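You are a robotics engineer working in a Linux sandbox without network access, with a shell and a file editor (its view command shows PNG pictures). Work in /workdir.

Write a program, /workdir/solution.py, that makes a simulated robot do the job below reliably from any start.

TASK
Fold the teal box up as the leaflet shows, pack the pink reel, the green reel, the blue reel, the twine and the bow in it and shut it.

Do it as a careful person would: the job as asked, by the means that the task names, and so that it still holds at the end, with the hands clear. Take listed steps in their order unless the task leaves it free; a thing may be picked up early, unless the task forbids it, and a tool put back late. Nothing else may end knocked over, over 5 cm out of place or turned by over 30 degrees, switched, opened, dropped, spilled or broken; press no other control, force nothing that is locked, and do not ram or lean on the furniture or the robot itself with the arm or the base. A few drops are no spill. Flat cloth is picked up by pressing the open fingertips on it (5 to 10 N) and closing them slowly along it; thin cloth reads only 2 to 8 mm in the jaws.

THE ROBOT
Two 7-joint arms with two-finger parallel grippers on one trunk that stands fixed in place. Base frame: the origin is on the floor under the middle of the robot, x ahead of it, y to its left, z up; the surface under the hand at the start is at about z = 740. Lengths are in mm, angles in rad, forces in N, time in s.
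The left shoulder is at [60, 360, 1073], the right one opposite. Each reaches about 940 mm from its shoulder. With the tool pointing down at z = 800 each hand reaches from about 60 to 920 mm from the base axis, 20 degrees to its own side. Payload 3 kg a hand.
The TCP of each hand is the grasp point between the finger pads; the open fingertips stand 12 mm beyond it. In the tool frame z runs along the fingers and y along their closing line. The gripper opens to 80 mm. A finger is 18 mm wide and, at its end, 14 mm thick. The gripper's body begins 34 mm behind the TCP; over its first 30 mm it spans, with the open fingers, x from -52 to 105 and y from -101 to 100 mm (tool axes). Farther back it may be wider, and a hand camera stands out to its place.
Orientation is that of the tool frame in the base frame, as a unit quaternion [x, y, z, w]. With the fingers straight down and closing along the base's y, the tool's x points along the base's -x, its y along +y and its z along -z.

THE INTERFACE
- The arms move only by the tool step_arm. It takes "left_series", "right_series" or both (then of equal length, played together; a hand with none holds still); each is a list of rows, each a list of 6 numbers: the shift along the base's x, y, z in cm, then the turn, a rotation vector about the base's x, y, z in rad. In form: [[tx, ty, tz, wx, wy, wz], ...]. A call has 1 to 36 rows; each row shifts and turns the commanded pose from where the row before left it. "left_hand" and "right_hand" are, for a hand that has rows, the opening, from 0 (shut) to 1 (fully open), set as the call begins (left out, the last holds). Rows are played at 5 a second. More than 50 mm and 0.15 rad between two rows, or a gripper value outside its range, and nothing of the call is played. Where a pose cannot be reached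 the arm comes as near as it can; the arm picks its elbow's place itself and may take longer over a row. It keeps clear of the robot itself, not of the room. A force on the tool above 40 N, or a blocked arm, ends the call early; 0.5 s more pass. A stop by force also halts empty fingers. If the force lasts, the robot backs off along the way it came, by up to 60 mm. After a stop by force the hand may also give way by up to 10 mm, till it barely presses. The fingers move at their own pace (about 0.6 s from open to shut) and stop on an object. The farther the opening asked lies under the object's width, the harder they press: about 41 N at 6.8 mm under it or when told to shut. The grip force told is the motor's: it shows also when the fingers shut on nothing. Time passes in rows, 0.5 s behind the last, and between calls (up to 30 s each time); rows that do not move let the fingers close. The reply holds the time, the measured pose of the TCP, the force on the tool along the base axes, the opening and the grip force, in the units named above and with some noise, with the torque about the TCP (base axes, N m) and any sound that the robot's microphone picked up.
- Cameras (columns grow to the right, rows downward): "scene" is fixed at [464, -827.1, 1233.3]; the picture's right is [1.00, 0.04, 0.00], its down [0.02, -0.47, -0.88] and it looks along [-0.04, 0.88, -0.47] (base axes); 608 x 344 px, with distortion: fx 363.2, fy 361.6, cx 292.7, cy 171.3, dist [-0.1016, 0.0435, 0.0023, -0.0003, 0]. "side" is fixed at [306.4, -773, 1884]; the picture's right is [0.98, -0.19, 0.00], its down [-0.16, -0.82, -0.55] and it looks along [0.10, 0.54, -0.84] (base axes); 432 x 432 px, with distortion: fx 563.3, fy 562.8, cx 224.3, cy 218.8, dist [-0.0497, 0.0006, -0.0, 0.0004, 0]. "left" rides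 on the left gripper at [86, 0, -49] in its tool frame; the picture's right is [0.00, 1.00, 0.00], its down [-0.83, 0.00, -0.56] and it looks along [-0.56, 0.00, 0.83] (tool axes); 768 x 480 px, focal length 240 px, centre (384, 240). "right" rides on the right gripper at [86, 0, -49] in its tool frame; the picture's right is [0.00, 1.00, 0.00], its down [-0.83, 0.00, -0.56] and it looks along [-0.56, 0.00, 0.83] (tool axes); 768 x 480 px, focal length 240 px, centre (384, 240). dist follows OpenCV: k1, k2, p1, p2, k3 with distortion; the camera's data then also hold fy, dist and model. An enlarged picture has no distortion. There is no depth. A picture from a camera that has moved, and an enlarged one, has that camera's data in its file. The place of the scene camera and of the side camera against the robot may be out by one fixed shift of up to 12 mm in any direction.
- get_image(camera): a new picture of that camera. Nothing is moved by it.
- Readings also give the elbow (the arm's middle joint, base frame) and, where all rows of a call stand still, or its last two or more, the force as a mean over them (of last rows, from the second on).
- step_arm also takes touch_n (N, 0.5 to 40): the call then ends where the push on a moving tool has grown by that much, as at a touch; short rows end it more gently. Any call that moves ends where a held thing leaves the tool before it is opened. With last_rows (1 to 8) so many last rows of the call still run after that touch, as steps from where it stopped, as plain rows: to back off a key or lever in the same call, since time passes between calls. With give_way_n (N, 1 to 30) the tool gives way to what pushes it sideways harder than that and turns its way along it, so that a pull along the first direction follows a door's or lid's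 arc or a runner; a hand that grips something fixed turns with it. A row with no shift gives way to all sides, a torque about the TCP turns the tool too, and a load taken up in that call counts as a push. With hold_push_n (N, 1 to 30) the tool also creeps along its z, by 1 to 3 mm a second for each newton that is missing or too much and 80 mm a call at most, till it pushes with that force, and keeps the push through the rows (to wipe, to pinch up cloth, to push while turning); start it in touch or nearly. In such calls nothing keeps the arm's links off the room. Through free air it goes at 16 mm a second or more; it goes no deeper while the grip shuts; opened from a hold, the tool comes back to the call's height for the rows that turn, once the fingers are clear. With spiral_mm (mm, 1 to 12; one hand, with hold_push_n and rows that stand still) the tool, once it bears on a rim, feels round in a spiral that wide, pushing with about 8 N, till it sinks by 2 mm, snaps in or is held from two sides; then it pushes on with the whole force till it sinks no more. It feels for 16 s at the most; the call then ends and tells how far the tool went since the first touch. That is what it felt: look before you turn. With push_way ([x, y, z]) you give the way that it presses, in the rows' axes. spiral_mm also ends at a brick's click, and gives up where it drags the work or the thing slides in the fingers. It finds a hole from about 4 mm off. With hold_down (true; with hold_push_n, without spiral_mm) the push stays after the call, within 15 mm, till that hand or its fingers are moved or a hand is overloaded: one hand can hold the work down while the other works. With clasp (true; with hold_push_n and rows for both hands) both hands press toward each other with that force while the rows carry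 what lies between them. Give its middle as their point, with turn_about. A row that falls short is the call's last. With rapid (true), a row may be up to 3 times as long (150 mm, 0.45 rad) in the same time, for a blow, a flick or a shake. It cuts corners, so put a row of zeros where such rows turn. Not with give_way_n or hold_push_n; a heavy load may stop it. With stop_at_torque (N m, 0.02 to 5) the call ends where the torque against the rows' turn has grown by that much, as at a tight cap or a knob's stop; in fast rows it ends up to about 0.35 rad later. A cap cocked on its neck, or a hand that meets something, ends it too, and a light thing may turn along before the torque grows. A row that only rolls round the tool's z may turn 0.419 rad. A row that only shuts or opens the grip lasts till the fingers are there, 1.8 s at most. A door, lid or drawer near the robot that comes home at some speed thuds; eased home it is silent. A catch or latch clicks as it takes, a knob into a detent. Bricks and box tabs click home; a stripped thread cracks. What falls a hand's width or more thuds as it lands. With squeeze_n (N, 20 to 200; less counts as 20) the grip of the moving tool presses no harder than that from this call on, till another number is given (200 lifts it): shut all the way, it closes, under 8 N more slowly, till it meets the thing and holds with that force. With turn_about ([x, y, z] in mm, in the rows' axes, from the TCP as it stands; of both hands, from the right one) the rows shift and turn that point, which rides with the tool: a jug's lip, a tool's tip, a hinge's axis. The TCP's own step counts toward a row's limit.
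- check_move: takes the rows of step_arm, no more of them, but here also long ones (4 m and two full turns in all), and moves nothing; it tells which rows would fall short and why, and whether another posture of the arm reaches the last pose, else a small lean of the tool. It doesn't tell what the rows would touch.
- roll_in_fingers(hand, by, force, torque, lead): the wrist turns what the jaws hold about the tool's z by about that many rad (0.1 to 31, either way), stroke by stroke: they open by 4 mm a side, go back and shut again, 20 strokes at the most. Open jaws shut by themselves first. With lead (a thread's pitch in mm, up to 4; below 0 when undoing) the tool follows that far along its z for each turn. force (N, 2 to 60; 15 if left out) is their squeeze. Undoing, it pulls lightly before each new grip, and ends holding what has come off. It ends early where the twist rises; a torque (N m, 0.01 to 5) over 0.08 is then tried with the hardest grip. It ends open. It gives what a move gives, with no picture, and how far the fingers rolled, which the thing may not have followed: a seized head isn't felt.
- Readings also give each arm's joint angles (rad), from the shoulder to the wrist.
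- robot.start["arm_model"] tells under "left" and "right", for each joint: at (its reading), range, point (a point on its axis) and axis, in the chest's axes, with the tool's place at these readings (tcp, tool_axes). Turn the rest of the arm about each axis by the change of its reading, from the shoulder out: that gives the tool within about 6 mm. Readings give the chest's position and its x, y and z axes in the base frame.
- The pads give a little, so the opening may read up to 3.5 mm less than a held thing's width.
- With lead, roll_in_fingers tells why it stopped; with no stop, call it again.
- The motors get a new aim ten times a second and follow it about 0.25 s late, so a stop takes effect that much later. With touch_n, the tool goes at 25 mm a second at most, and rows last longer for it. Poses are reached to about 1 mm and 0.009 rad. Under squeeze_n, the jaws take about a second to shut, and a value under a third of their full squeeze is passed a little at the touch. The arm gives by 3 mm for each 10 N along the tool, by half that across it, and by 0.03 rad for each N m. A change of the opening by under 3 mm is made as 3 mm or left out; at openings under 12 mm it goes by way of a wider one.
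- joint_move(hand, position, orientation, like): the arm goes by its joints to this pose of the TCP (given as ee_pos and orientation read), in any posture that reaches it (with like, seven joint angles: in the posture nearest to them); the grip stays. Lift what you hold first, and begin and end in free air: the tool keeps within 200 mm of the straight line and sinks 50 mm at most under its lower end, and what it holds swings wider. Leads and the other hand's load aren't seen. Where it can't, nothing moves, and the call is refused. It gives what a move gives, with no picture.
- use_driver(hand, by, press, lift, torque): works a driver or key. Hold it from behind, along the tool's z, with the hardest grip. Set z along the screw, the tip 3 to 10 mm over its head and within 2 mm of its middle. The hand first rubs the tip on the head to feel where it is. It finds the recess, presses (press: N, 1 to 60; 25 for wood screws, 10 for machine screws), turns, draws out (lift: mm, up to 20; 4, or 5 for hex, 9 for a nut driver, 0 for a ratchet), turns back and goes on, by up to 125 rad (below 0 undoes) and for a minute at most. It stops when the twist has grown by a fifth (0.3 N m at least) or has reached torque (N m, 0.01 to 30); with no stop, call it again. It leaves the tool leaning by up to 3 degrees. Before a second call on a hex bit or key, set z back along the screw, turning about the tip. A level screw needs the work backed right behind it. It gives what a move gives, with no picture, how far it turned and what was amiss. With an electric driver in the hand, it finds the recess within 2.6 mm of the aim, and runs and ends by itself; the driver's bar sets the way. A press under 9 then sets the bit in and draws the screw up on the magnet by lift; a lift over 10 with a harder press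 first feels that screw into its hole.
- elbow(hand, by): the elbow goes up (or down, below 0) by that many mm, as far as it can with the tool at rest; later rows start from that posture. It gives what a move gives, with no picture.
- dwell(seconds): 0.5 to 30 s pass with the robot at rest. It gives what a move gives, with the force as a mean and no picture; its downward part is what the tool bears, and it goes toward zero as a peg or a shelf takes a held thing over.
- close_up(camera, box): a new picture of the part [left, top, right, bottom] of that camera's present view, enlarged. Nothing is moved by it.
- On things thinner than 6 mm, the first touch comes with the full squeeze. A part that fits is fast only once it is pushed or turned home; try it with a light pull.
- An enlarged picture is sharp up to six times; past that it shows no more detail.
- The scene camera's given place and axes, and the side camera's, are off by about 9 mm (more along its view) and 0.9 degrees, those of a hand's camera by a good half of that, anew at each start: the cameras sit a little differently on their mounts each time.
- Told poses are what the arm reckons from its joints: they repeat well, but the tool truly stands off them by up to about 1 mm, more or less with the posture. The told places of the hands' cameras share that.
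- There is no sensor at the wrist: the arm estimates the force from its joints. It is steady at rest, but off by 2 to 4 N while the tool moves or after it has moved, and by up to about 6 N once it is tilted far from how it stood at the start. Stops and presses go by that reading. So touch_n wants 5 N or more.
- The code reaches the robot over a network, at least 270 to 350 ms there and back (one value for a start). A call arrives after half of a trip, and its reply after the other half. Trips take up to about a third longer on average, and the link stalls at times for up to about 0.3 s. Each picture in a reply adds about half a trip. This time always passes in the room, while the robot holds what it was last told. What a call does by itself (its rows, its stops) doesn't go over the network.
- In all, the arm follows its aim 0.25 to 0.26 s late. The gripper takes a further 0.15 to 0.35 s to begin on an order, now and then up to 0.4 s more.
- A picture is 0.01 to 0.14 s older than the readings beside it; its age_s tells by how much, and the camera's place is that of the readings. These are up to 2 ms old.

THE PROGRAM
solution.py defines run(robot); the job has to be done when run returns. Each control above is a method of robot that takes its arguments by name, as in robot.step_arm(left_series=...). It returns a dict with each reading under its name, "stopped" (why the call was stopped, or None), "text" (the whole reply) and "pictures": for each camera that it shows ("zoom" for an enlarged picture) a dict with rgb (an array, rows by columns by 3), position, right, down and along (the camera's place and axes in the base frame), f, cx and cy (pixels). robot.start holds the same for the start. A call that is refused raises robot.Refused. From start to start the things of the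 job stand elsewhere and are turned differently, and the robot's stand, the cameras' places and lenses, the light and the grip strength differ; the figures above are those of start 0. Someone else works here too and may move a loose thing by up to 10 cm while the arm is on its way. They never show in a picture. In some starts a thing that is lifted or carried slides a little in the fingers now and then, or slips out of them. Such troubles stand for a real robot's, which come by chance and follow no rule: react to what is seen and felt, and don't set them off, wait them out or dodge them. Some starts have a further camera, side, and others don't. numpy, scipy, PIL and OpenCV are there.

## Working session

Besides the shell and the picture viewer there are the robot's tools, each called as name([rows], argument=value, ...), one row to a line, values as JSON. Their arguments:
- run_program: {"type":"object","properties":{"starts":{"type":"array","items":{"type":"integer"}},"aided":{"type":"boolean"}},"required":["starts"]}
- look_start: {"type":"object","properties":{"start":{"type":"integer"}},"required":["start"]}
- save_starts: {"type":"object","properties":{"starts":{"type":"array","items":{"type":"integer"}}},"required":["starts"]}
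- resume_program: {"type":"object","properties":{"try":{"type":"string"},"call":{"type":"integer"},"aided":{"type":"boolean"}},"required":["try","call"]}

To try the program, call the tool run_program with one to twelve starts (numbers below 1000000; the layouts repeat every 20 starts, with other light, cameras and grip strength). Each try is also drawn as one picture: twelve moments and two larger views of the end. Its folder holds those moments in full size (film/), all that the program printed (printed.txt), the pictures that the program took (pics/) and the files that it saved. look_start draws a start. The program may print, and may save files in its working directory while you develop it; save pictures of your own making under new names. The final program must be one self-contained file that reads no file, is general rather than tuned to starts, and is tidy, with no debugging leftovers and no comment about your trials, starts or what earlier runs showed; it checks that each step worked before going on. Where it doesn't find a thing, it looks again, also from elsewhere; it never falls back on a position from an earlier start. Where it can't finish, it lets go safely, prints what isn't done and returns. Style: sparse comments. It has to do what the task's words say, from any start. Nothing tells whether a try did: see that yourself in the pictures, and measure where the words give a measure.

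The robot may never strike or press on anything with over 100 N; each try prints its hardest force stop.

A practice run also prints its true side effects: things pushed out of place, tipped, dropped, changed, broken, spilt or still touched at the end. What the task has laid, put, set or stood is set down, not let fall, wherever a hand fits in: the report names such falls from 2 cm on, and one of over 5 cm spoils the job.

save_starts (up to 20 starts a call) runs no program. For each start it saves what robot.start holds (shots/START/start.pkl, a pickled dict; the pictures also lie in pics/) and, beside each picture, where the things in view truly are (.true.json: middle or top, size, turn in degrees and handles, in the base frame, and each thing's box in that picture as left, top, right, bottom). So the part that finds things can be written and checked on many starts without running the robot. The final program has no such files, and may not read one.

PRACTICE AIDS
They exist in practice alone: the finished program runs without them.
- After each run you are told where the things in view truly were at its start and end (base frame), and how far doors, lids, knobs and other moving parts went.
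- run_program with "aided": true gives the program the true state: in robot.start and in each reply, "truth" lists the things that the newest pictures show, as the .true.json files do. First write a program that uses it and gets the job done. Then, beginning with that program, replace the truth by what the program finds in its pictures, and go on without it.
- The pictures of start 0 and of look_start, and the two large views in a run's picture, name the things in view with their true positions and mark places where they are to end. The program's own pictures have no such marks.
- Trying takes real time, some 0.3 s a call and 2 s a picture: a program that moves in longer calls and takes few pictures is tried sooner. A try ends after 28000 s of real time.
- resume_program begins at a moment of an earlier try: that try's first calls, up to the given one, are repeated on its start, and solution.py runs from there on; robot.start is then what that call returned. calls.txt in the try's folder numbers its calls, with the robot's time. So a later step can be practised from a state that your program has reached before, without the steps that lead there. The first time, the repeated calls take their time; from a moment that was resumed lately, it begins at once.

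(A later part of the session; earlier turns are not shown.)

```bash
cd /workdir && cat vis.py room.py
```

```text
CARD = 3.0
TEAL = 0.31
ANGLES = ['front', 'top', 'inner', 'back', 'lid', 'flap'] + [
    (kind, s) for s in (1, -1) for kind in ('side', 'front ear', 'back ear', 'wing')]


def mirrored(half):
    return half + [(-x, y) for x, y in half[::-1]]


def blank():
    """Each panel's parent, a point of its crease, the way it points and its outline, all lying flat."""
    wing = [(82.6 + 38 * sind(a), 179.7 - 43 * cosd(a)) for a in range(0, 91, 15)] + [(120.6, 260.3), (82.6, 274.8)]
    panels = {
        'base': (None, (0, 0), (0, 1), mirrored([(86.5, -81.5), (86.5, 81.5)])),
        'front': ('base', (0, -81.5), (0, -1), mirrored([(88, -81.5), (88, -128.5)])),
        'top': ('front', (0, -128.5), (0, -1), mirrored([(86, -128.5), (86, -135.6)])),
        'inner': ('top', (0, -135.6), (0, -1),
                  mirrored([(83.7, -135.6), (80.7, -180.2), (64, -180.2), (62, -183.2), (34, -183.2), (32, -180.2)])),
        'back': ('base', (0, 81.5), (0, 1), mirrored([(85, 81.5), (85, 128.9)])),
        'lid': ('back', (0, 128.9), (0, 1), mirrored([(82.6, 128.9), (82.6, 282.5)])),
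        'flap': ('lid', (0, 282.5), (0, 1), mirrored([(76.8, 282.5), (64.8, 320.4)]))}
    for s in (1, -1):
        for kind, parent, crease, out, outline in (
                ('side', 'base', (86.5, 0), (1, 0), [(86.5, -78), (133.4, -78), (133.4, 78), (86.5, 78)]),
                ('front ear', ('side', s), (0, -78), (0, -1), [(90, -78), (90, -137.8), (122, -137.8), (131.5, -117.3), (131.5, -78)]),
                ('back ear', ('side', s), (0, 78), (0, 1), [(90, 78), (90, 132.6), (120, 132.6), (131.5, 114), (131.5, 78)]),
                ('wing', 'lid', (82.6, 0), (1, 0), wing)):
            panels[kind, s] = (parent, *[np.array(v, float) * (s, 1) for v in (crease, out, outline)])
    return panels


class Box:
    """The carton's place on the table and the angle of each crease."""

    PANELS = blank()

    def __init__(self, pose=(0, 0, 0), angles=None):
        self.pose = np.array(pose, float)
        self.angles = dict(angles or dict.fromkeys(ANGLES, 0.0))

    def frames(self):
        """For each panel the rotation and shift from the flat blank's plane to the base frame."""
        frames = {'base': (turn(UP, self.pose[2]), vec(*self.pose[:2], TABLE + CARD / 2))}
        for name, (parent, crease, out, _) in self.PANELS.items():
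            if parent:
                rot, shift = frames[parent]
                bent, crease = rot @ turn((out[1], -out[0], 0), self.angles[name]), vec(*crease, 0)
                frames[name] = bent, shift + (rot - bent) @ crease
        return frames

    def faces(self):
        """The outlines of both faces of each panel."""
        return [np.c_[self.PANELS[name][3], np.full(len(self.PANELS[name][3]), z)] @ rot.T + shift
                for name, (rot, shift) in self.frames().items() for z in (-CARD / 2, CARD / 2)]

    def placed(self, owner, points):
        """Points of the flat blank, each on the panel with that number, in the base frame."""
        rots, shifts = map(np.array, zip(*self.frames().values()))
        return np.einsum('nij,...nj->...ni', rots[owner], points) + shifts[owner]

    def hides(self, points, eye):
        """Which of the points lie behind a panel."""
        hidden = np.zeros(len(points), bool)
        for number, (rot, shift) in enumerate(self.frames().values()):
            p, e = (points - shift) @ rot, (eye - shift) @ rot
            behind = (p[:, 2] * e[2] < 0) & (abs(p[:, 2]) > 2)
            hidden |= behind & (panel_at(p + (e - p) * p[:, 2:] / np.where(behind, p[:, 2] - e[2], 1)[:, None]) == number)
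        return hidden


def panel_map():
    numbers = np.full((600, 400), -1, np.int32)
    for number, (*_, outline) in enumerate(Box.PANELS.values()):
        cv2.fillPoly(numbers, [np.round(np.array(outline) + 200).astype(np.int32)], number)
    return numbers


PANEL_MAP = panel_map()


def panel_at(points):
    """The number of the panel at these points of the flat blank, or -1."""
    x, y = np.round(points[:, :2] + 200).clip(0, (399, 599)).astype(int).T
    return PANEL_MAP[y, x]


def edge_points(spacing=5.0):
    """Points along all panel outlines: the panel's number, the point, the way along and the way out."""
    found = []
    for number, (*_, outline) in enumerate(Box.PANELS.values()):
        corners = np.c_[outline, np.zeros(len(outline))]
        ahead = np.roll(corners, -1, 0)
        sense = np.sign(np.cross(corners, ahead)[:, 2].sum())
        for a, b in zip(corners, ahead):
            count, along = int(round(np.linalg.norm(b - a) / spacing)) - 1, unit(b - a)
            found += [(number, a + (b - a) * (k + 1) / (count + 1), along, sense * np.cross(along, UP))
                      for k in range(count)]
    return [np.array(column) for column in zip(*found)]


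EDGES = edge_points()


def white_of(rgb):
    """The tint of the bright grey parts of a picture, of which the table is the largest."""
    _, saturation, value = cv2.split(cv2.cvtColor(rgb, cv2.COLOR_RGB2HSV))
    grey = saturation <= max(70, np.percentile(saturation, 30))
    colour = np.median(rgb[grey & (value >= np.percentile(value[grey], 35)) & (value < 250)], 0)
    return (colour / colour[1]).astype(np.float32)


class View:
    """One picture of a hand camera. `mount` is the camera's offset from its told place, which all its views share."""

    def __init__(self, picture, mount, white, spheres):
        self.told = np.array(picture['position']), np.c_[picture['right'], picture['down'], picture['along']]
        self.focal, self.middle = picture['f'], vec(picture['cx'], picture['cy']) - 0.5
        self.mount = mount
        self.rgb = cv2.GaussianBlur(picture['rgb'] / white, (0, 0), 0.8)
        red, green, blue = cv2.split(self.rgb)
        self.red = red
        self.teal = (np.minimum(green, blue) - red) / (np.maximum(green, blue) + 4)
        self.open = self.not_behind(*spheres)

    def camera(self):
        place, axes = self.told
        return place + axes @ self.mount[:3], axes @ Rot.from_rotvec(np.radians(self.mount[3:])).as_matrix()

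    def project(self, points):
        place, axes = self.camera()
        local = (points - place) @ axes
        return self.middle + self.focal * local[..., :2] / np.maximum(local[..., 2:], 10)

    def rays(self, pixels):
        local = np.concatenate([(pixels - self.middle) / self.focal, np.ones_like(pixels[..., :1])], -1)
        return local @ self.camera()[1].T

    def on_level(self, pixels, height):
        """Where the pixels' rays meet the level plane that high over the table."""
        place, rays = self.camera()[0], self.rays(np.asarray(pixels, float))
        return place + rays * (TABLE + height - place[2]) / np.minimum(rays[..., 2:], -0.05)

    def not_behind(self, centres, radii):
        """The pixels that none of the robot's spheres covers."""
        rows, columns = self.red.shape
        rays = self.rays(np.stack(np.meshgrid(np.arange(1.5, columns, 4), np.arange(1.5, rows, 4)), -1))
        centres = centres - self.camera()[0]
        depth = rays / np.linalg.norm(rays, axis=-1, keepdims=True) @ centres.T
        covered = ((depth > 0) & ((centres ** 2).sum(1) - depth ** 2 < radii ** 2)).any(-1)
        covered[-25:] = True
        return cv2.resize((~covered).astype(np.uint8), (columns, rows), interpolation=cv2.INTER_NEAREST)

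    def draw(self, outlines, shrink=1):
        mask = np.zeros(self.red[::shrink, ::shrink].shape, np.uint8)
        for outline in outlines:
            cv2.fillPoly(mask, [np.round(self.project(outline) * 16 / shrink).astype(np.int32)], 1, shift=4)
        return mask


def sample(image, pixels, border=cv2.BORDER_CONSTANT):
    pixels = pixels.astype(np.float32).reshape(len(pixels), -1, 2)
    return cv2.remap(image.astype(np.float32), pixels[..., 0], pixels[..., 1], cv2.INTER_LINEAR, borderMode=border)


def match_outline(view, box, reach):
    """Pairs the box's outline and its brown rims with teal edges within `reach` pixels. Gives the pairs and how many were tried."""
    owner, points, along, out = EDGES
    eye = view.camera()[0]
    places = box.placed(owner, np.array([points + shift for shift in (0, along, out, UP)]))
    middle, ahead, outer, upper = view.project(places)
    normal = (ahead - middle)[:, ::-1] * (1, -1)
    normal /= np.linalg.norm(normal, axis=1, keepdims=True) + 1e-9
    inward = ((outer - middle) * normal).sum(1)
    normal *= np.sign(inward)[:, None]
    thick = CARD * ((upper - middle) * normal).sum(1)
    rim = (panel_at(points + 2 * out) < 0) & ((places[2] - places[0])[:, 2] > 0.45)
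    facing = ((eye - places[0]) * (places[3] - places[0])).sum(1) / np.linalg.norm(eye - places[0], axis=1)
    face = CARD / 2 * np.sign(np.where(rim, facing, thick))[:, None]
    pixels, points = middle + (upper - middle) * face, points + face * UP

    def across(image, steps):
        return sample(image, pixels[:, None] + np.asarray(steps)[:, None] * normal[:, None])

    drawn = view.draw(box.faces())
    outline = (across(drawn, (2.5, 4, 6)).max(1) < 0.3) & (across(drawn, (-3, -5)).min(1) > 0.7)
    plain_rim = (outline | (abs(thick) > 2.2)) & (abs(facing) > 0.12) & ~box.hides(places[0], eye)
    tried = np.where(rim, plain_rim, outline) & (across(view.open, (-5, 0, 5)).min(1) > 0.9)
    steps = np.arange(-reach - 3, reach + 3.1, 0.5)
    teal, red = across(view.teal, steps), across(view.red, steps)
    rise = red[:, 7:-5] - red[:, 5:-7]
    beyond = np.where(rim[:, None], np.minimum(teal[:, 9:-3], teal[:, 12:]), teal[:, 12:])
    edge = (teal[:, :-12] > TEAL) & (beyond < TEAL) & (across(view.open, steps[6:-6]) > 0.9)
    edge = (cv2.dilate(edge.astype(np.uint8), np.ones((1, 5))) > 0) & (rise >= cv2.dilate(rise, np.ones((1, 5))))
    best = (edge * np.minimum(rise, 10) / (1 + (steps[6:-6] / reach) ** 2)).argmax(1).clip(1, rise.shape[1] - 2)
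    before, peak, after = (rise[np.arange(len(best)), best + k] for k in (-1, 0, 1))
    offset = steps[best + 6] + 0.25 * np.clip((after - before) / np.maximum(2 * peak - before - after, 1e-3), -1, 1)
    found = tried & edge[np.arange(len(best)), best] & (peak > 3)
    view.dbg=pixels,tried,found,offset
    return (owner[found], points[found], (pixels + offset[:, None] * normal)[found], normal[found]), tried.sum()


class Fit(namedtuple('Fit', 'box good bad')):
    @property
    def score(self):
        return self.good - self.bad

    @property
    def sound(self):
        return self.good >= 20 and self.good > 1.5 * self.bad


def fit_box(views, box, slack, mounts=(), reaches=(12, 6, 3, 3), play=10.0):
    """Fits the pose, the angles in `slack` (name: spread) and the camera mounts to the views.
    Gives the box, and how many points of its outline the views confirm and how many they don't."""
    names = list(slack)
    first = np.r_[box.pose, [box.angles[n] for n in names], np.zeros(6 * len(mounts))]
    spread = np.r_[play, play, 0.4 * play, list(slack.values()), [5, 5, 5, 0.6, 0.6, 0.6] * len(mounts)]

    def unpack(values):
        for mount, part in zip(mounts, values[3 + len(names):].reshape(-1, 6)):
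            mount[:] = part
        return Box(values[:3], {**box.angles, **dict(zip(names, values[3:]))})

    def misses(values):
        now = unpack(values)
        return np.concatenate([((view.project(now.placed(owner, points)) - pixels) * normal).sum(1)
                               for view, ((owner, points, pixels, normal), _) in zip(views, pairs)])

    values = first.copy()
    for reach in reaches:
        pairs = [match_outline(view, unpack(values), reach) for view in views]
        miss = misses(values)
        slope = np.array([(misses(values + 0.01 * e) - miss) / 0.01 for e in np.eye(len(values))]).T
        step = np.zeros(len(values))
        for scale in (1, 0.5, 0.3, 0.2, 0.2):
            weighted = 0.06 * slope.T / (1 + ((miss + slope @ step) / (scale * reach)) ** 2)
            step = np.linalg.solve(weighted @ slope + np.diag(spread ** -2.0), (first - values) / spread ** 2 - weighted @ miss)
        values += step
    good = (np.abs(misses(values)) < 2.3).sum()
    return Fit(unpack(values), good, sum(count for _, count in pairs) - good)


def search_box(view, angles):
    """Boxes with these angles that cover one of the large teal patches, the best of each quarter turn."""
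    _, labels, stats, _ = cv2.connectedComponentsWithStats(((view.teal > TEAL) & (view.open > 0)).astype(np.uint8))
    shown, best = view.open[::4, ::4], {}

    def middle(mask):
        return view.on_level(4 * np.argwhere(mask).mean(0)[::-1], 0)[:2]

    for label in 1 + np.argsort(-stats[1:, cv2.CC_STAT_AREA])[:2]:
        patch = labels[::4, ::4] == label
        for yaw in range(0, 360, 6) if patch.sum() > 100 else ():
            box, quarter = Box((*middle(patch), yaw), angles), (yaw + 45) % 360 // 90
            for _ in range(4):
                drawn = (view.draw(box.faces(), 4) & shown) > 0
                overlap = (drawn & patch).sum() / (drawn | patch).sum()
                if overlap > best.get(quarter, (0.4,))[0]:
                    best[quarter] = overlap, Box(box.pose, angles)
                if drawn.any():
                    box.pose[:2] += middle(patch) - middle(drawn)
    return [box for _, box in best.values()]


# The middle and spread of each thing's hue, and its least saturation.
THINGS = {'pink reel': (-21, 9, 0.3), 'green reel': (132, 22, 0.4), 'blue reel': (227, 12, 0.45), 'twine': (30, 7, 0.4),
          'bow': (-2, 9, 0.45)}
THING_WIDTH, THING_HEIGHT = 44.0, 19.0


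def find_thing(view, name, floor):
    """The middles of the patches in the view that have this thing's colour and size, if it stands on that height."""
    hue, saturation, _ = cv2.split(cv2.cvtColor(view.rgb, cv2.COLOR_RGB2HSV))
    middle, spread, least = THINGS[name]
    mask = (abs((hue - middle + 180) % 360 - 180) < spread) & (saturation > least) & (view.open > 0)
    mask = opened(~opened(~mask, 1), 2)
    ring = np.array([(cosd(a), sind(a), z) for a in range(0, 360, 15) for z in (-1, 1)]) * (THING_WIDTH, THING_WIDTH, THING_HEIGHT) / 2

    def extent(pixels):
        flat = view.on_level(pixels, floor + THING_HEIGHT / 2)[:, :2].astype(np.float32)
        centre, sides, _ = cv2.minAreaRect(flat)
        return vec(*centre, TABLE + floor + THING_HEIGHT / 2), np.sort(sides)

    found = []
    for contour in cv2.findContours(mask.astype(np.uint8), cv2.RETR_EXTERNAL, cv2.CHAIN_APPROX_NONE)[0]:
        centre, sides = extent(contour[:, 0])
        drawn, expected = extent(view.project(centre + ring))
        if (0.52 * expected < sides).all() and (sides < 1.25 * expected).all():
            found.append((np.abs(sides - expected).sum(), 2 * centre - drawn))
    return [centre for _, centre in sorted(found, key=lambda item: item[0])]


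def disc(radius):
    return cv2.getStructuringElement(cv2.MORPH_ELLIPSE, (2 * radius + 1, 2 * radius + 1))


def hull(mask):
    filled = np.zeros(mask.shape, np.uint8)
    if mask.any():
        cv2.fillConvexPoly(filled, cv2.convexHull(cv2.findNonZero(mask.astype(np.uint8))), 1)
    return filled > 0


def patches(mask, least):
    """The mask's connected parts of more than `least` cells, and an empty one."""
    _, labels, stats, _ = cv2.connectedComponentsWithStats(mask.astype(np.uint8), connectivity=4)
    return [(labels == n) & mask for n, area in enumerate(stats[:, cv2.CC_STAT_AREA]) if n == 0 or area > least]


def opened(mask, radius):
    return cv2.morphologyEx(mask.astype(np.uint8), cv2.MORPH_OPEN, disc(radius)) > 0


def grown(mask, radius):
    return cv2.dilate(mask.astype(np.uint8), disc(radius)) > 0


class Room:
    """A map of the table. For each cell it tells how far it is to the table's edge, to any thing and to a tall one."""

    CELL, CORNER, SHAPE = 4.0, vec(150, -760), (210, 320)

    def __init__(self, views, box):
        cells = np.stack(np.indices(self.SHAPE), -1) * self.CELL + self.CORNER
        cells = np.concatenate([cells, np.full((*self.SHAPE, 1), TABLE)], -1)
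        slate, carton = np.zeros((2, *self.SHAPE), bool)
        votes = np.zeros(self.SHAPE)
        for view in views:
            pixels = view.project(cells)
            seen = sample(view.open, pixels) > 0.99
            covered = sample(view.draw(box.faces()), pixels) > 0.5
            logs = cv2.GaussianBlur(np.log(view.rgb + 6), (0, 0), 1.0)
            steep = np.hypot(*np.gradient(logs[..., 1]))
            logs = sample(logs, pixels)
            tint = logs - logs[..., 1:2] * (1, 0, 1)
            around = grown(covered, 9) & ~grown(covered, 3) & seen
            if around.sum() < 200:
                continue
            red, light, blue = np.moveaxis(tint - np.median(tint[around], 0), -1, 0)
            plain = opened((np.hypot(red, blue) < 0.09) & (light > -0.7) & (sample(steep, pixels) < 0.02), 2)
            votes += seen * np.where(plain, 1, -1.8)
            slate |= seen & (blue - red > 0.12) & (light < -0.25) & (sample(view.teal, pixels) < TEAL) & ~grown(covered, 2)
            carton |= covered & seen
        table = votes > 0
        share = table.sum(1) / (~grown(carton, 3)).sum(1)
        table[:np.convolve(share, [1] * 5 + [-1] * 5, 'same')[:100].argmax() - 1] = False
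        free = np.any(patches(opened(table | grown(carton, 4), 6), 1200), 0)
        top = hull(table & free)
        board = grown(hull(max(patches(opened(slate & top, 3), 0), key=np.sum)), 1)
        tall = np.any([hull(patch) for patch in patches(opened(top & ~free & ~grown(board, 4), 6), 400)], 0)
        self.to_edge = self.distance(~top)
        self.to_thing = self.distance(opened(top & ~free, 2) | board | tall)
        self.to_tall = self.distance(tall)

    def distance(self, mask):
        outside, inside = (cv2.distanceTransform(m.astype(np.uint8), cv2.DIST_L2, 5) for m in (~mask, mask))
        return self.CELL * (outside - inside)

    def read(self, table, points):
        return sample(table, ((points[..., :2] - self.CORNER) / self.CELL)[..., ::-1], cv2.BORDER_REPLICATE)

    def clearance(self, points, low=34):
        """For each row of points (x, y, height), their least distance from the things, which are `low` or tall and leaning back."""
        leaning = self.read(self.to_tall, points - points[..., 2:] * vec(0.55, 0, 0))
        return np.where(points[..., 2] < low, self.read(self.to_thing, points), leaning).min(-1)


def at_poses(poses, points):
    """Points of the box's frame for each of the box's poses, as (x, y, height)."""
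    x, y, z = np.asarray(points, float).T
    cos, sin = cosd(poses[:, 2:]), sind(poses[:, 2:])
    return np.stack(np.broadcast_arrays(poses[:, :1] + cos * x - sin * y, poses[:, 1:2] + sin * x + cos * y, z), -1)


HAND_CORNERS = np.array([(x, y, -34) for x in (-32, 32) for y in (-100, -50, 0, 50, 100)]
                        + [(98, 0, -37), (-52, 0, -65)] + [(x, y, 12) for x in (-9, 9) for y in (-13, 13)])


def margin(room, poses, stations):
    """For each pose of the box, by how many mm the hands could stand at the stations (hand, TCP, rotation)."""
    margins = []
    for hand, tcp, rot in stations:
        spots = at_poses(poses, [tcp, tcp - 207 * rot[:, 2]])
        x, y = (spots[:, 1, :2] - (60, 360 * SIDE[hand])).T
        roll = SIDE[hand] * (poses[:, 2] + np.degrees(np.arctan2(rot[1, 0], rot[0, 0]) - np.arctan2(y, x)))
        margins += [np.hypot(x, y) - NEAREST, FARTHEST - np.hypot(x, y), 3 * ((roll + 60) % 360 - 26),
                    np.linalg.norm(spots[..., :2] - (60, -360 * SIDE[hand]), axis=2).min(1) - 230,
                    room.clearance(at_poses(poses, tcp + HAND_CORNERS @ rot.T))]
        if tcp[2] < 20:
            margins.append(room.read(room.to_edge, spots)[:, 0] - (4 if tcp[2] < 13 else 50))
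    return np.min(margins, 0)


def outline_of(box):
    corners = Box((0, 0, 0), box.angles).placed(*EDGES[:2])[::3]
    return corners - TABLE * UP


def choose_place(room, box, steps):
    """The pose to slide the box to, at which many of the next steps (stations, range of yaw) can be done; or None."""
    poses = np.stack(np.meshgrid(np.arange(380, 680, 8.0), np.arange(-380, 80, 10.0), np.arange(160, 216, 5.0)), -1).reshape(-1, 3)
    outline = outline_of(box)
    least, count = np.full(len(poses), 18.0), np.zeros(len(poses))
    going = np.flatnonzero(room.clearance(at_poses(poses, outline)) > 5)
    for stations, (low, high) in steps:
        going = going[(low <= poses[going, 2]) & (poses[going, 2] <= high)]
        if not len(going):
            break
        spare = margin(room, poses[going], stations)
        going, spare = going[spare > 4], spare[spare > 4]
        least[going] = np.minimum(least[going], spare)
        count[going] += 1
    merit = 5 * count + least - 0.3 * abs(poses[:, 2] - 180) - 0.03 * np.linalg.norm(poses[:, :2] - box.pose[:2], axis=1)
    allowed = min(room.clearance(at_poses(box.pose[None], outline))[0] - 2, 3)
    for best in np.argsort(-merit):
        if count[best] and room.clearance(at_poses(np.linspace(box.pose, poses[best], 20), outline)).min() >= allowed:
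            return poses[best]
    return None
```

```bash
cd /workdir && cat job.py main.py final.py dev.py
```

```text
TIP, FINGER, FINGER_HALF = 12.0, 13.0, 8.5


class Job(Rig):
    """The rig with what it has seen. Its work frame is the box's: x toward the robot, y from the front wall to the lid."""

    def __init__(self, robot):
        super().__init__(robot)
        self.mounts = {h: np.zeros(6) for h in (L, R)}
        self.white = {}
        self.box, self.room, self.holding = Box(), None, None
        self.things, self.packed = {}, {}

    def view(self, hand):
        self.call('dwell', seconds=0.5)
        picture = self.robot.get_image(camera=hand)['pictures'][hand]
        if hand not in self.white:
            self.white[hand] = white_of(picture['rgb'])
        parts = [finger_spheres(*self.measured(h), self.width(h)) for h in (L, R)]
        parts.append(self.arms[other(hand)].spheres(self.joints(other(hand))))
        return View(picture, self.mounts[hand], self.white[hand], [np.concatenate(column) for column in zip(*parts)])

    def take(self, box):
        self.box = box
        box.pose[2] %= 360
        self.set_frame(*box.pose)

    def slack(self):
        """By how many degrees each crease may stand off its last known angle."""
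        return {name: 4.0 if abs(angle) > 3 else 0.7 for name, angle in self.box.angles.items()}

    def look_over(self, ahead=370):
        """Both cameras' views of the whole work place, from high up."""
        self.set_frame(0, 0, 180)
        for hand in sorted((L, R), key=lambda h: -self.pos(h)[1] * SIDE[h]):
            start = self.within_reach(hand, vec(*self.pos(hand)[:2], HIGH), 720)
            self.transit(hand, [(start, None), (vec(-ahead, -200 * SIDE[hand], HIGH), down(0))], 80)
        return [self.view(h) for h in (L, R)]

    def find_box(self):
        """Looks for the box all over the table; gives the views that show it."""
        for ahead in (370, 470, 570):
            views = self.look_over(ahead)
            guesses = [box for view in views for box in search_box(view, self.box.angles)]
            fits = [fit_box(views, box, self.slack() if self.room else {}, reaches=(14, 10, 6, 4)) for box in guesses]
            best = max(fits, key=lambda fit: fit.good, default=None)
            if best and best.good > 0.6 * best.bad + 20:
                self.take(best.box)
                return views
        raise Trouble('the box was not found')

    def survey(self):
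        """Looks at the flat blank from three sides with each camera, which tells how the cameras sit, and maps the table."""
        views = self.find_box()
        self.set_frame(0, 0, 180)
        middle = -(self.box.frames()['back'][0] @ vec(0, 70, 0))[:2] - self.box.pose[:2]
        for hand in (L, R):
            self.transit(hand, [(vec(-400, -430 * SIDE[hand], HIGH), down(-90 * SIDE[hand]))])
        for hand in (L, R):
            s, home = SIDE[hand], (self.aim_pos(hand), self.aim_rot(hand))
            for azimuth, shift, height in ((180, (-50, -30 * s), 310), (90, (20, -130 * s), 190)):
                x, y = middle + shift
                spot = self.within_reach(hand, vec(x, s * min(s * y, 170), height), 700)
                self.transit(hand, [(vec(*spot[:2], 310), down(-s * azimuth)), (spot, None)])
                views.append(self.view(hand))
            self.transit(hand, [(vec(*spot[:2], 310), None), home])
        fit = fit_box(views, self.box, {}, list(self.mounts.values()), (14, 10, 6, 3, 3))
        if fit.good < 8 * fit.bad:
            self.mounts = {h: np.zeros(6) for h in (L, R)}
            raise Trouble('the views of the flat box do not agree')
        self.take(fit.box)
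        self.room = Room(views, self.box)
        for view in views[::-1]:
            self.note_things(view)

    def sightings(self, view, name, floor):
        """The places on the table at which the view shows the thing, the likeliest first."""
        places = [p for p in find_thing(view, name, floor)
                  if self.room.read(self.room.to_edge, p[None]) > -10 and self.room.read(self.room.to_tall, p[None]) > -25]
        return sorted(places, key=lambda p: np.linalg.norm(p - self.things.get(name, p)))

    def note_things(self, view):
        for name in THINGS:
            for place in self.sightings(view, name, 6)[:1]:
                self.things[name] = place

    def look(self, hand, *guesses):
        """Takes the box's place and angles from one picture. Each guess holds angles that may have come about."""
        view = self.view(hand)
        fits = [fit_box([view], Box(self.box.pose, {**self.box.angles, **guess}), {**self.slack(), **dict.fromkeys(guess, 10.0)},
                        reaches=reaches) for guess in guesses or [{}] for reaches in ((5, 3, 3), (14, 9, 5, 3))]
        best = max(fits, key=lambda fit: fit.score + 5 * (fit is fits[0]))
        if best.sound and np.linalg.norm(best.box.pose[:2] - self.box.pose[:2]) < 18:
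            self.take(best.box)
        elif guesses or not self.holding:
            raise Trouble('the box is not where it was')
        return view

    def check_unmoved(self, hand):
        """For a camera too close to the box to measure it well."""
        fit = fit_box([self.view(hand)], self.box, self.slack(), reaches=(8, 5, 3))
        if fit.good < 14 or np.linalg.norm(fit.box.pose[:2] - self.box.pose[:2]) > 6:
            raise Trouble('the box is not where it was')

    def stand_by(self, hand, y):
        """Takes the idle hand to its own side, at least as far as y."""
        if (self.aim_pos(hand)[1] - y) * SIDE[hand] > 0:
            self.transit(hand, [(self.within_reach(hand, vec(0, y, 190)), down(-90 * SIDE[hand]))])

    def come_down(self, hand, p, rot, grip, height=HOVER):
        """Looks at the box from over a place, then sinks to it."""
        self.hover(hand, p, rot, grip, height)
        self.look(hand)
        self.sink(hand, p, rot)

    def hold(self, hand, tcp, rot, bias=(0, 0), force=24, gap=80):
        """Presses the box to the table with the open fingertips until `release`."""
        if self.holding == (hand, *tcp):
            return
        self.release()
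        if self.pos(other(hand))[2] > 100:
            self.stand_by(other(hand), tcp[1] + 230 * SIDE[hand])
        self.come_down(hand, tcp + 7 * UP, rot, gap)
        self.press(hand, bias, force=force)
        self.holding = (hand, *tcp)

    def release(self):
        if self.holding:
            hand, self.holding = self.holding[0], None
            self.rise(hand)

    def slide(self, pose):
        """Moves the box over the table: by a wall that stands, else with the fingertips on its flat back wall."""
        count = int(max(np.linalg.norm(pose[:2] - self.box.pose[:2]) / 6, abs(pose[2] - self.box.pose[2]) / 1.5)) + 2
        angles = self.box.angles

        def along(p):
            poses = np.linspace(self.box.pose, pose, count)
            return [(self.in_frame(place[0] + TABLE * UP), turn(UP, yaw - poses[0, 2]) @ rot)
                    for place, yaw in zip(at_poses(poses, [p]), poses[:, 2])]

        grips = [station(L, 0, -78, 42, -180)] if angles['front'] > 80 else []
        grips += [station(h, s * (86.5 + 39 * cosd(angles['side', s])), 0, 42, -90 * SIDE[h])
                  for h in (L, R) for s in (1, -1) if angles['side', s] > 76]
        spare = [min(margin(self.room, np.linspace(self.box.pose, pose, count), [grip]).min(), 0) for grip in grips]
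        pinch = angles['front'] > 80 or max(spare, default=-np.inf) > -5
        hand, spot, rot = grips[np.argmax(spare)] if pinch else station(R, -28, 114, CARD + TIP + 7, 90)
        self.release()
        self.stand_by(other(hand), SIDE[hand] * (330 + max(SIDE[hand] * self.in_frame(vec(*pose[:2], TABLE))[1], 0)))
        self.come_down(hand, spot, rot, 34 if pinch else 80)
        if pinch:
            try:
                self.go(hand, (spot, rot), grip=0, rest=6)
                self.go(hand, *along(spot + 0.5 * UP), rest=2)
            finally:
                self.go(hand, (self.aim_pos(hand), None), grip=34, rest=4)
        else:
            spot = self.touch(hand, -UP, 14, step=1.0)
            if spot is None:
                raise Trouble('the box was not felt')
            way = along(spot)
            self.go(hand, *way[:1] * 7, *way, rest=2, hold_push_n=17, push_way=[0, 0, -1])
        self.rise(hand)
        self.find_box()

    def let_go(self):
        """Takes both hands up and out of whatever they touch."""
        self.holding = None
        for hand in (L, R) if self.pos(L)[2] > self.pos(R)[2] else (R, L):
            self.sync(hand)
            if self.pos(hand)[2] < 260:
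                back = self.aim_pos(hand) - 25 * self.aim_rot(hand)[:, 2]
                self.go(hand, (back, None, 6), (vec(*back[:2], max(back[2] + 30, 190)), None), rest=2)
                self.sync(hand)

    def recover(self, mishap):
        print('Looking again:', mishap)
        self.let_go()
        self.find_box()


def steps():
    return [Survey(), Side(1), Side(-1), Ear(1, -1), Ear(-1, -1), Front(), Ear(-1, 1), Ear(1, 1), Flap(), Wing(-1), Wing(1),
            BackWall(), *[Pack(name) for name in THINGS], Shut()]


def make_room(job, todo):
    """Slides the box to where the next step can be done, unless it lies there."""
    step = todo[0]
    for slack in (0, 0, 4, 10):
        pose = job.box.pose
        askew = max(step.yaws[0] - pose[2], pose[2] - step.yaws[1])
        if askew < 2 + slack / 2 and margin(job.room, pose[None], step.stations)[0] > -slack:
            return
        place = choose_place(job.room, job.box, [(later.stations, later.yaws) for later in todo])
        if place is not None and slack < 10:
            job.slide(place)
    raise Trouble('there is no room')


def attempt(job, todo):
    """Does the first of the steps, with a fresh look after each mishap."""
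    mishap = None
    for _ in range(5):
        try:
            if mishap:
                job.recover(mishap)
            mishap = None
            if todo[0].stations:
                make_room(job, todo)
            if todo[0].do(job):
                return
        except Trouble as trouble:
            mishap = trouble
    raise mishap or Trouble('it did not stay')


def run(robot):
    job, todo = Job(robot), steps()
    try:
        while todo:
            attempt(job, todo)
            todo.pop(0)
        print('The box is folded, packed and shut.')
    except (Trouble, robot.Refused) as trouble:
        print('Stopped at %s: %s.' % (todo[0].name, trouble))
        print('Not done:', ', '.join(step.name for step in todo))
    try:
        job.let_go()
    except (Trouble, robot.Refused) as trouble:
        print('The hands may not be clear:', trouble)


# ---- development helpers
import traceback, pickle
SHORT={'right side':('side',1),'left side':('side',-1),'right front ear':('front ear',1),'left front ear':('front ear',-1),'right back ear':('back ear',1),'left back ear':('back ear',-1),'front wall':'front','wall top':'top','inner wall':'inner','back wall':'back','lid':'lid','right lid wing':('wing',1),'left lid wing':('wing',-1),'lid flap':'flap'}
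def sn(k): return k if isinstance(k,str) else ''.join(w[0] for w in k[0].split())+('+' if k[1]>0 else '-')
LOG=open('log.txt','w')
def log(*a): print(*a,file=LOG,flush=True)
def f1(v): return str(np.round(v,1).tolist()).replace(' ','')
class Dev(Job):
    n=0; T=None; calls=0
    def __init__(s,robot):
        super().__init__(robot)
        class P:
            Refused=robot.Refused; start=robot.start
            def __getattr__(_,k): return getattr(robot,k)
            def joint_move(_,**k):
                try: return robot.joint_move(**k)
                except robot.Refused as e: log('  REFUSED',str(e)[:150]); raise
            def get_image(_,camera):
                s.shot=robot.get_image(camera=camera); return s.shot
        s.robot=P()
    def view(s,hand):
        v=super().view(hand); picture=s.shot['pictures'][hand]; s.T=s.shot.get('truth')
        parts = [finger_spheres(*s.measured(h), s.width(h)) for h in (L, R)]+[s.arms[other(hand)].spheres(s.joints(other(hand)))]
        sph=[np.concatenate(column) for column in zip(*parts)]
        pickle.dump((hand,{k:v for k,v in picture.items() if k!='rgb'},cv2.imencode('.png',picture['rgb'])[1],sph,s.T,s.box.pose.copy(),dict(s.box.angles),s.mounts[hand].copy(),s.white.get(hand)),open(f'v{s.n:03d}.pkl','wb')); s.n+=1
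        return v
    def find_box(s):
        old=s.box.pose.copy(); r=super().find_box(); s.note(f"  find v{s.n-1} moved{f1(s.box.pose-old)}"); return r
    def note(s,o):
        for t in s.T or []:
            if t['name']=='teal box': o+=' err'+f1([*(s.axes.T@(s.origin-t['centre']))[:2],(s.box.pose[2]-t['yaw']+180)%360-180])
        for t in s.T or []:
            k=SHORT.get(t['name'][9:])
            if k and 'now' in t and max(abs(t['now']),abs(s.box.angles[k]))>1.5: o+=f" {sn(k)}={t['now']:.0f}/{s.box.angles[k]:.0f}"
        log(o)
    def look(s,hand,*g):
        old=s.box.pose.copy()
        try: return super().look(hand,*g)
        finally: s.note(f"  look v{s.n-1} {hand[0]} moved{f1(s.box.pose-old)}")
    def check_unmoved(s,hand):
        try: return super().check_unmoved(hand)
        finally: s.note(f"  look v{s.n-1} check")
    def move(s,ways,grip=None,rest=0,**o):
        why='EXC'
        try:
            why=super().move(ways,grip,rest,**o); return why
        finally:
            if why=='EXC': pickle.dump((ways,s.aim,s.origin,s.axes,{h:s.joints(h) for h in (L,R)},s.robot.start['arm_model'],s.robot.start['chest position']),open(f"exc_{s.last['time']:.0f}.pkl",'wb'))
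            ex=[l[:100] for l in s.last['text'].split('\n') if not l.startswith(('stops so far','time','left_','right_','chest','left joints','right joints','stopped'))]
            m=f"    t{s.last['time']:.0f} {traceback.extract_stack()[-3].name}"
            for h in (L,R):
                if h in ways or s.pos(h)[2]<100: m+=f" {h[0].upper() if h in ways else h[0]}{f1(s.pos(h))} e{f1(s.pos(h)-s.aim_pos(h))} F{f1(s.force(h))} g{s.width(h):.0f}"
            log(m,('touch' if why and 'as much as was asked' in why else (s.last['stopped'] or why or '')[:150]),*ex)
    def hop(s,hand,way,swivel):
        t=s.last['time']; s.nj=0
        try: super().hop(hand,way,swivel)
        finally: log(f"    t{s.last['time']:.0f} hop {hand[0]} {s.last['time']-t:.1f}s sw{s.arms[hand].swivel(s.joints(hand)):.0f} e{f1(s.pos(hand)-s.aim_pos(hand))} q{f1(s.joints(hand))}",s.last['stopped'] or '')
    chunk=0
    cam='scene'
    def peek(s):
        T=s.robot.get_image(camera=s.cam).get('truth') or []
        b=[t for t in T if t['name']=='teal box']
        log('    t%.0f peek'%s.last['time'],*[f"{sn(SHORT[t['name'][9:]])}={t['now']:.0f}" for t in sorted(T,key=lambda t:t['name']) if t['name'][9:] in s.show and 'now' in t],*[f"box{f1(s.in_frame(np.array(t['centre'])))} tilt{t.get('tilt')}" for t in b])
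    show=('back wall','lid','lid flap')
    def go(s,hand,*way,grip=None,**o):
        if not s.chunk or len(way)<4: return super().go(hand,*way,grip=grip,**o)
        for i in range(0,len(way),s.chunk):
            why=super().go(hand,*way[i:i+s.chunk],grip=grip,**o); s.peek()
        return why
    def slide(s,pose):
        log(' SLIDE',f1(s.box.pose),f1(pose)); super().slide(pose); log(' SLID',f1(s.box.pose))
    def recover(s,e):
        log(f"! t{s.last['time']:.0f} {e} @"+'/'.join(f.name for f in traceback.extract_tb(e.__traceback__)[1:4])); super().recover(e)
    def save(s,tag):
        pickle.dump((s.box.pose,s.box.angles,s.mounts,s.white,s.room and s.room.__dict__,s.holding,s.aim,s.things,s.packed),open(f'state_{tag}.pkl','wb'))
    def load(s,path):
        pose,ang,s.mounts,s.white,d,s.holding,s.aim,*more=pickle.load(open(path,'rb')); s.things,s.packed=more or ({},{}); s.room=Room.__new__(Room); s.room.__dict__=d; s.take(Box(pose,ang))
def work(g,todo,n0=-1):
    for k in range(len(todo)):
        g.save(n0+k); log('STEP',n0+k,todo[k].name,'t%.0f'%g.last['time'],f1(g.box.pose)); attempt(g,todo[k:])
def run(robot):
    g=Dev(robot)
    try: main(g); g.let_go(); print('DONE t%.0f'%g.last['time'])
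    except Trouble as e: log('! END',e); g.let_go(); print('TROUBLE',e,'t%.0f'%g.last['time'],traceback.format_exc().split('\n')[-8:-3:2])
```

```bash
cd /workdir && cat steps.py
```

```text
def station(hand, x, y, z, *attitude):
    return hand, vec(x, y, z), down(*attitude)


def tcp_for(rot, point, way):
    """The TCP that puts the foot of the shut fingers' back that faces `way` at `point`."""
    side = np.sign(rot[:, 1] @ way)
    return point - rot @ vec(0, side * FINGER, TIP) + FINGER_HALF * abs(rot[2, 0]) * UP


def grip_edge(job, hand, rot, edge, out):
    """Sets the back of the shut fingers against a flat panel's edge, just over the table; gives the TCP there."""
    start = tcp_for(rot, edge + 7 * out, -out)
    job.sink(hand, start + 4 * UP, rot)
    floor = job.touch(hand, -UP, 13, step=0.4)
    if floor is None:
        raise Trouble('the table was not felt')
    start[2] = floor[2] + 1.5
    job.go(hand, (start + 1.5 * UP, rot, 1.5), (start - out, rot, 0.6))
    hit = job.touch(hand, -out, 14, step=0.5, force=5)
    if hit is None:
        raise Trouble("the card's edge was not felt")
    return vec(hit[0], hit[1], floor[2] + 0.3 - 0.7 * out @ job.outward(hand))


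def fold_up(job, hand, rot, name, hinge, out, width, over, times):
    """Lifts a flat panel by its edge, then bends it on to `over` degrees with the fingertip."""
    def by_edge(a):
        return pivot + (width - 4 - 0.1 * a) * cosd(a) * out + width * sind(a) * UP

    def by_face(a):
        if a <= 90:
            reach, height = width * cosd(a) + CARD / 2 * sind(a) - 3, max(5.0, width * sind(a) - 11)
        else:
            r = min((width - 12) / sind(a), width - 7)
            reach, height = r * cosd(a) - 1.5 * sind(a), r * sind(a) + CARD / 2 + 1.5 * cosd(a)
        return pivot + reach * out + height * UP

    pivot = tcp_for(rot, hinge, -out) + 0.8 * UP
    clear = pivot + (width + 7) * out
    job.hover(hand, clear, rot, 0, HOVER)
    job.look(hand)
    if job.box.angles[name] < 14:
        foot = grip_edge(job, hand, rot, hinge + width * out, out)
        pivot = foot - width * out
        job.go(hand, (foot + out, rot, 1), (by_edge(0), rot, 1.7), rest=2)
        job.go(hand, *[(by_edge(a), rot, 3) for a in range(5, 51, 5)], rest=2)
        job.go(hand, *[(by_edge(a) + (50 - a) / 3 * out, rot, 6) for a in (40, 30, 20)], (foot + 5 * out + 5 * UP, rot, 4))
    else:
        job.sink(hand, clear + 5 * UP, rot)
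    there = [(by_face(a), rot, 6) for a in range(90, over - 4, 10)] + [(by_face(over), rot, 3)] * 2
    back = [(by_face(a), rot, 8) for a in range(over - 10, 65, -10)]
    job.go(hand, *[(by_face(a), rot, 4) for a in range(20, 90, 10)], *there)
    job.go(hand, *(back + there) * (times - 1), *back, (by_face(70) + 12 * out, rot, 6))
    job.rise(hand)


def nudge_side(job, s):
    """Presses a side that has sagged upright again."""
    rot, start = down(-90, 12, -90), vec(130 * s, -60, 37 + TIP)
    job.come_down(L, start, rot, 0)
    job.go(L, (start - vec(30 * s, 0, 0), rot, 5), rest=2)
    job.go(L, (start, rot, 5))
    job.rise(L)


class Step:
    """One step of the job: where the hands stand for it, at which yaws of the box it can be done, and the doing."""

    name, stations, yaws = '', [], (160, 205)

    def do(self, job):
        """Gives whether the step is seen to be done."""
        raise NotImplementedError


class Survey(Step):
    name = 'finding the box'

    def do(self, job):
        job.survey()
        return True


class Side(Step):
    yaws = (160, 188)

    def __init__(self, s):
        self.s, self.name = s, 'the near side' if s > 0 else 'the far side'
        self.hand = L if s > 0 else R
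        self.stations = [station(other(self.hand), -31 * s, 56 * s, 15, 90 * s, 3, 90 * s),
                         station(self.hand, 154 * s, -58 * s, 12, -90 * s)]

    def do(self, job):
        s, name = self.s, ('side', self.s)
        job.hold(*self.stations[0], bias=(1.5 * s, 0), gap=80 if s > 0 else 62)
        fold_up(job, self.hand, self.stations[1][2], name, vec(86.5 * s, -58 * s, 0), vec(s, 0, 0), 47, 166, 2)
        job.look(self.hand, {name: 86, ('front ear', s): -33, ('back ear', s): -33}, {name: 5}, {name: 30}, {name: 55})
        return job.box.angles[name] > 76


class Ear(Step):
    def __init__(self, s, end):
        self.s, self.end = s, end
        self.crease = ('back ear' if end > 0 else 'front ear', s)
        self.name = 'the %s %s' % ('near' if s > 0 else 'far', self.crease[0])
        self.hand = R if end > 0 else L
        self.yaws = (160, 215 if s > 0 else 205)
        self.stations = [station(L, 0, -79, 64.5, -90, 10, -90) if end > 0 else station(R, 15, 150, 15, 0),
                         station(self.hand, 142 * s, 118 * end, 42, 90 * end, 12, 90 * end)]

    def do(self, job):
        s, end, hand, rot, over = self.s, self.end, self.hand, self.stations[1][2], 170

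        def spot(a):
            height = 45 - 12 * min(a, 120) / 120
            hinge = vec(s * (86.5 + height * sind(1.5 if end > 0 else 8)), 78 * end, 0)
            along, face = vec(-s * sind(a), end * cosd(a), 0), vec(s * cosd(a), end * sind(a), 0)
            reach = CARD / 2 + FINGER * abs(cosd(a)) + FINGER_HALF * abs(sind(a))
            return hinge + 40 * along + reach * face + (30 + TIP) * UP

        job.hold(*self.stations[0])
        job.come_down(hand, spot(0) + vec(40 * s, 0, 0), rot, 0)
        back = [(spot(a), rot, 8) for a in range(over - 15, 80, -15)]
        there = [(spot(over), rot, 4)] * 2
        job.go(hand, *[(spot(a), rot, 6) for a in range(0, over, 15)], *there)
        job.go(hand, *back, *back[::-1], *there, *back, (spot(70), rot, 8))
        job.rise(hand)
        job.look(hand, {self.crease: 94}, {self.crease: -30}, {self.crease: 10})
        return job.box.angles[self.crease] > 70


class Front(Step):
    """Raises the front wall, rolls the inner wall over the ears and presses its tabs home."""

    name, yaws, X = 'the front wall', (163, 205), -25
    stations = [station(R, 40, 92, 15, 0), station(L, X, -202, 12, 180), station(L, X, -251, 24, 180),
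                *[station(L, 130 * s, -60, 49, -90, 12, -90) for s in (1, -1)]]
    STANDING, SPRUNG = {'front': 90, 'top': 82, 'inner': 97}, {'front': 52, 'top': 57, 'inner': 48}

    def __init__(self):
        self.rounds = 0

    def do(self, job):
        curled = job.box.angles['top'] > 30
        if curled and self.stands(job):
            job.sink(L, vec(self.X, -78, 27), down(180))
        else:
            job.hold(*self.stations[0], bias=(0, -1), force=20)
            for _ in range(3):
                if self.edge(job)[1] < 17:
                    self.lift(job)
            if self.edge(job)[1] < 17:
                raise Trouble('the front wall did not rise')
            for s in (1, -1):
                nudge_side(job, s)
            (self.set_up_again if curled else self.roll)(job)
            self.turn_down(job)
        self.lock(job)
        job.rise(L)
        self.rounds += 1
        return self.stands(job) and (job.clicks >= 2 or self.rounds >= 3)

    def stands(self, job):
        job.hover(L, vec(self.X, -78), down(180), 30, HOVER)
        job.look(L, self.STANDING, self.SPRUNG)
        return job.box.angles['front'] > 80

    def edge(self, job):
        """The distance of the inner wall's edge from the front crease, and the angle at which it stands."""
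        rot, shift = job.box.frames()['inner']
        _, y, z = job.in_frame(rot @ vec(0, -181, 0) + shift) - (0, -81.5, CARD / 2)
        return np.hypot(y, z), np.degrees(np.arctan2(z, -y))

    def lift(self, job):
        out, rot = vec(0, -1, 0), down(180)
        job.hover(L, self.stations[1][1], rot, 0, HOVER)
        job.look(L)
        width, first = self.edge(job)
        edge = vec(self.X, -81.5 - width * cosd(first), 0)
        if first < 6:
            foot, first = grip_edge(job, L, rot, edge, out), 0
        else:
            job.sink(L, tcp_for(rot, edge + 9 * out, -out) + (width * sind(first) - 7) * UP, rot)
            foot = job.touch(L, -out, 18, step=0.6, force=5)
            foot = job.aim_pos(L) if foot is None else foot
        pivot = foot - width * vec(0, -cosd(first), sind(first))

        def by_edge(a):
            return pivot + (width - 3 - 0.07 * a) * cosd(a) * out + (width - 0.07 * a) * sind(a) * UP

        job.go(L, (foot + out, rot, 1), (by_edge(first), rot, 2.5), rest=2)
        job.go(L, *[(by_edge(a), rot, 4) for a in np.arange(first + 5, 71, 5)], rest=2)
        job.go(L, *[(by_edge(a) + (70 - a) / 2 * out, rot, 8) for a in (60, 50, 40, 30, 20)])
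        job.rise(L)
        job.look(L, *[{'front': a, 'top': min(a / 2, 7)} for a in (23, 16, 9, 2, 30)])

    def roll(self, job):
        rot = down(180)

        def at(y, z):
            return vec(self.X, y - 25 - FINGER, z + TIP), rot, 4

        def up(a):
            return -81.5 - 100.5 * cosd(a) - 1.5 * sind(a), 1.5 + 100.5 * sind(a) - 1.5 * cosd(a) - (12 - 7 * (a - 30) / 60)

        def over(a):
            r = 48 - 13 * a / 70
            return -82 + r * sind(a) - 1.5 * cosd(a), 48.5 + r * cosd(a) + 5 * sind(a)

        job.come_down(L, at(-188, up(15)[1])[0], rot, 50)
        way = [up(a) for a in range(15, 91, 5)] + [over(a) for a in range(10, 71, 10)] + [(-42, 61)]
        job.box.angles.update(self.SPRUNG)
        job.go(L, *[at(*p) for p in way])
        self.straddle(job, (50, -101, 57, 16))

    def set_up_again(self, job):
        """Pushes a wall that has sprung back upright with the outer finger, and brings the inner one over it."""
        job.come_down(L, *self.jaws(80, -130, 66, 25), 80, 170)
        self.straddle(job, (80, -100, 71, 25), (80, -84, 74, 25), (68, -84, 69, 25), (56, -84, 64, 25), (46, -84, 58, 23))

    def turn_down(self, job):
        job.clicks = 0
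        self.straddle(job, (36, -84, 50, 16), (36, -84, 38, 12), (36, -84, 24, 7), (33, -84, 18, 4))
        job.release()  # the tabs jolt the base when they meet it
        self.straddle(job, (26, -84, 14, 0), (21, -84, 9, 0))
        if job.pos(L)[2] > 33:
            raise Trouble('the inner wall did not go down')

    def jaws(self, gap, outer, inner, lean):
        """The pose with the outer fingertip at that y and the inner one at that height. Leaning, only the tip meets the wall."""
        rot = down(180, lean, -90)
        return vec(self.X, outer + gap / 2 * cosd(lean), inner - gap / 2 * sind(lean)) - TIP * rot[:, 2], rot

    def straddle(self, job, *stages):
        for stage in stages:
            for _ in range(2):
                with suppress(Overload):
                    if not job.go(L, (*self.jaws(*stage), 4), grip=stage[0], rest=1, touch_n=20):
                        break

    def lock(self, job):
        """Pinches the double wall and rocks it till both tabs have clicked."""
        p, rot = vec(self.X, -76, 21), down(180)
        try:
            job.go(L, (p, rot, 4), grip=0, rest=5)
            for _ in range(5):
                job.go(L, (p, down(180, 6, 90)), (p, down(180, 4, -90)), rest=3)
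                if job.width(L) < 11.5:
                    break
            for lean in (4, 8, -4, 8, -4, 9, -4, 10):
                if job.clicks < 2:
                    job.go(L, (vec(self.X, -78, 16), down(180, lean, 90), 2), rest=3)
        finally:
            job.go(L, (vec(self.X, -78, 22), rot, 3), grip=30, rest=3)


class Flap(Step):
    name, yaws = 'the flap', (160, 186)
    stations = [station(L, 15, 135, 15, 0), station(R, -52, 339, 12, 180, 15, 180)]

    def do(self, job):
        job.hold(*self.stations[0], bias=(0, 1.5))
        fold_up(job, R, self.stations[1][2], 'flap', vec(-52, 282.5, 0), vec(0, 1, 0), 38, 100, 1)
        job.look(R, {'flap': 52}, {'flap': 5})
        return job.box.angles['flap'] > 35


class Wing(Step):
    def __init__(self, s):
        self.s, self.name = s, 'the near wing' if s > 0 else 'the far wing'
        self.yaws = (165, 215) if s > 0 else (170, 200)
        self.stations = [station(L, 0, 146, 17, -90, 20, -90), station(R, 141 * s, 248, 12, 90)]

    def do(self, job):
        s, name = self.s, ('wing', self.s)
        job.hold(*self.stations[0], bias=(2 * s, 0), gap=70)
        fold_up(job, R, down(90), name, vec(84 * s, 248, 0), vec(s, 0, 0), 36.4, 176, 2)
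        job.look(R, {name: 95}, {name: 5}, {name: 30}, {name: 60})
        return job.box.angles[name] > 80


class BackWall(Step):
    """Creases the back wall by carrying the lid up by its flap."""

    name, yaws = 'the back wall', (165, 195)
    stations = [station(L, 0, -78, 65, -90, 25, -90), station(R, 0, 296, 28, 180, 20, 90),
                station(R, 0, 82, 220, 180, 39, -90), station(R, 0, 290, 110, 180, 30, 90)]

    def do(self, job):
        def at(a, depth, step=8):
            rot = down(180, np.interp(a, (0, 25, 85), (-20, -5, 39)), -90)
            reach = np.interp(a, (0, 20), (200.5, 198.5))
            return vec(0, 81.5 + reach * cosd(a), CARD / 2 + reach * sind(a)) - depth * rot[:, 2], rot, step

        job.release()
        job.stand_by(L, -150)
        _, pinch, rot = self.stations[1]
        job.come_down(R, pinch, rot, 36)
        try:
            job.go(R, (pinch + 4 * UP, rot, 1.5), grip=0, rest=4)
            if job.width(R) < 1:
                raise Trouble('the flap was not gripped')
            job.box.angles['flap'] += 18
            job.hold(*self.stations[0], force=18)
            depth = (vec(0, 282.5, CARD / 2) - job.pos(R)) @ rot[:, 2]
            job.go(R, at(4, depth, 3), *[at(a, depth) for a in range(7, 86, 3)], rest=1)
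            job.go(R, *[at(a, depth, 14) for a in range(81, 36, -4)], rest=1)
        finally:
            job.box.angles['flap'] = 52
            job.go(R, (job.aim_pos(R), None), grip=40, rest=4)
        job.go(R, (job.aim_pos(R) - 70 * job.aim_rot(R)[:, 2], None, 10), (vec(0, 170, 240), down(180)), rest=1)
        job.release()
        job.look(R, {'back': 32, 'lid': 5}, {'back': 17, 'lid': 17}, {'back': 2, 'lid': 2})
        return job.box.angles['back'] > 18
```

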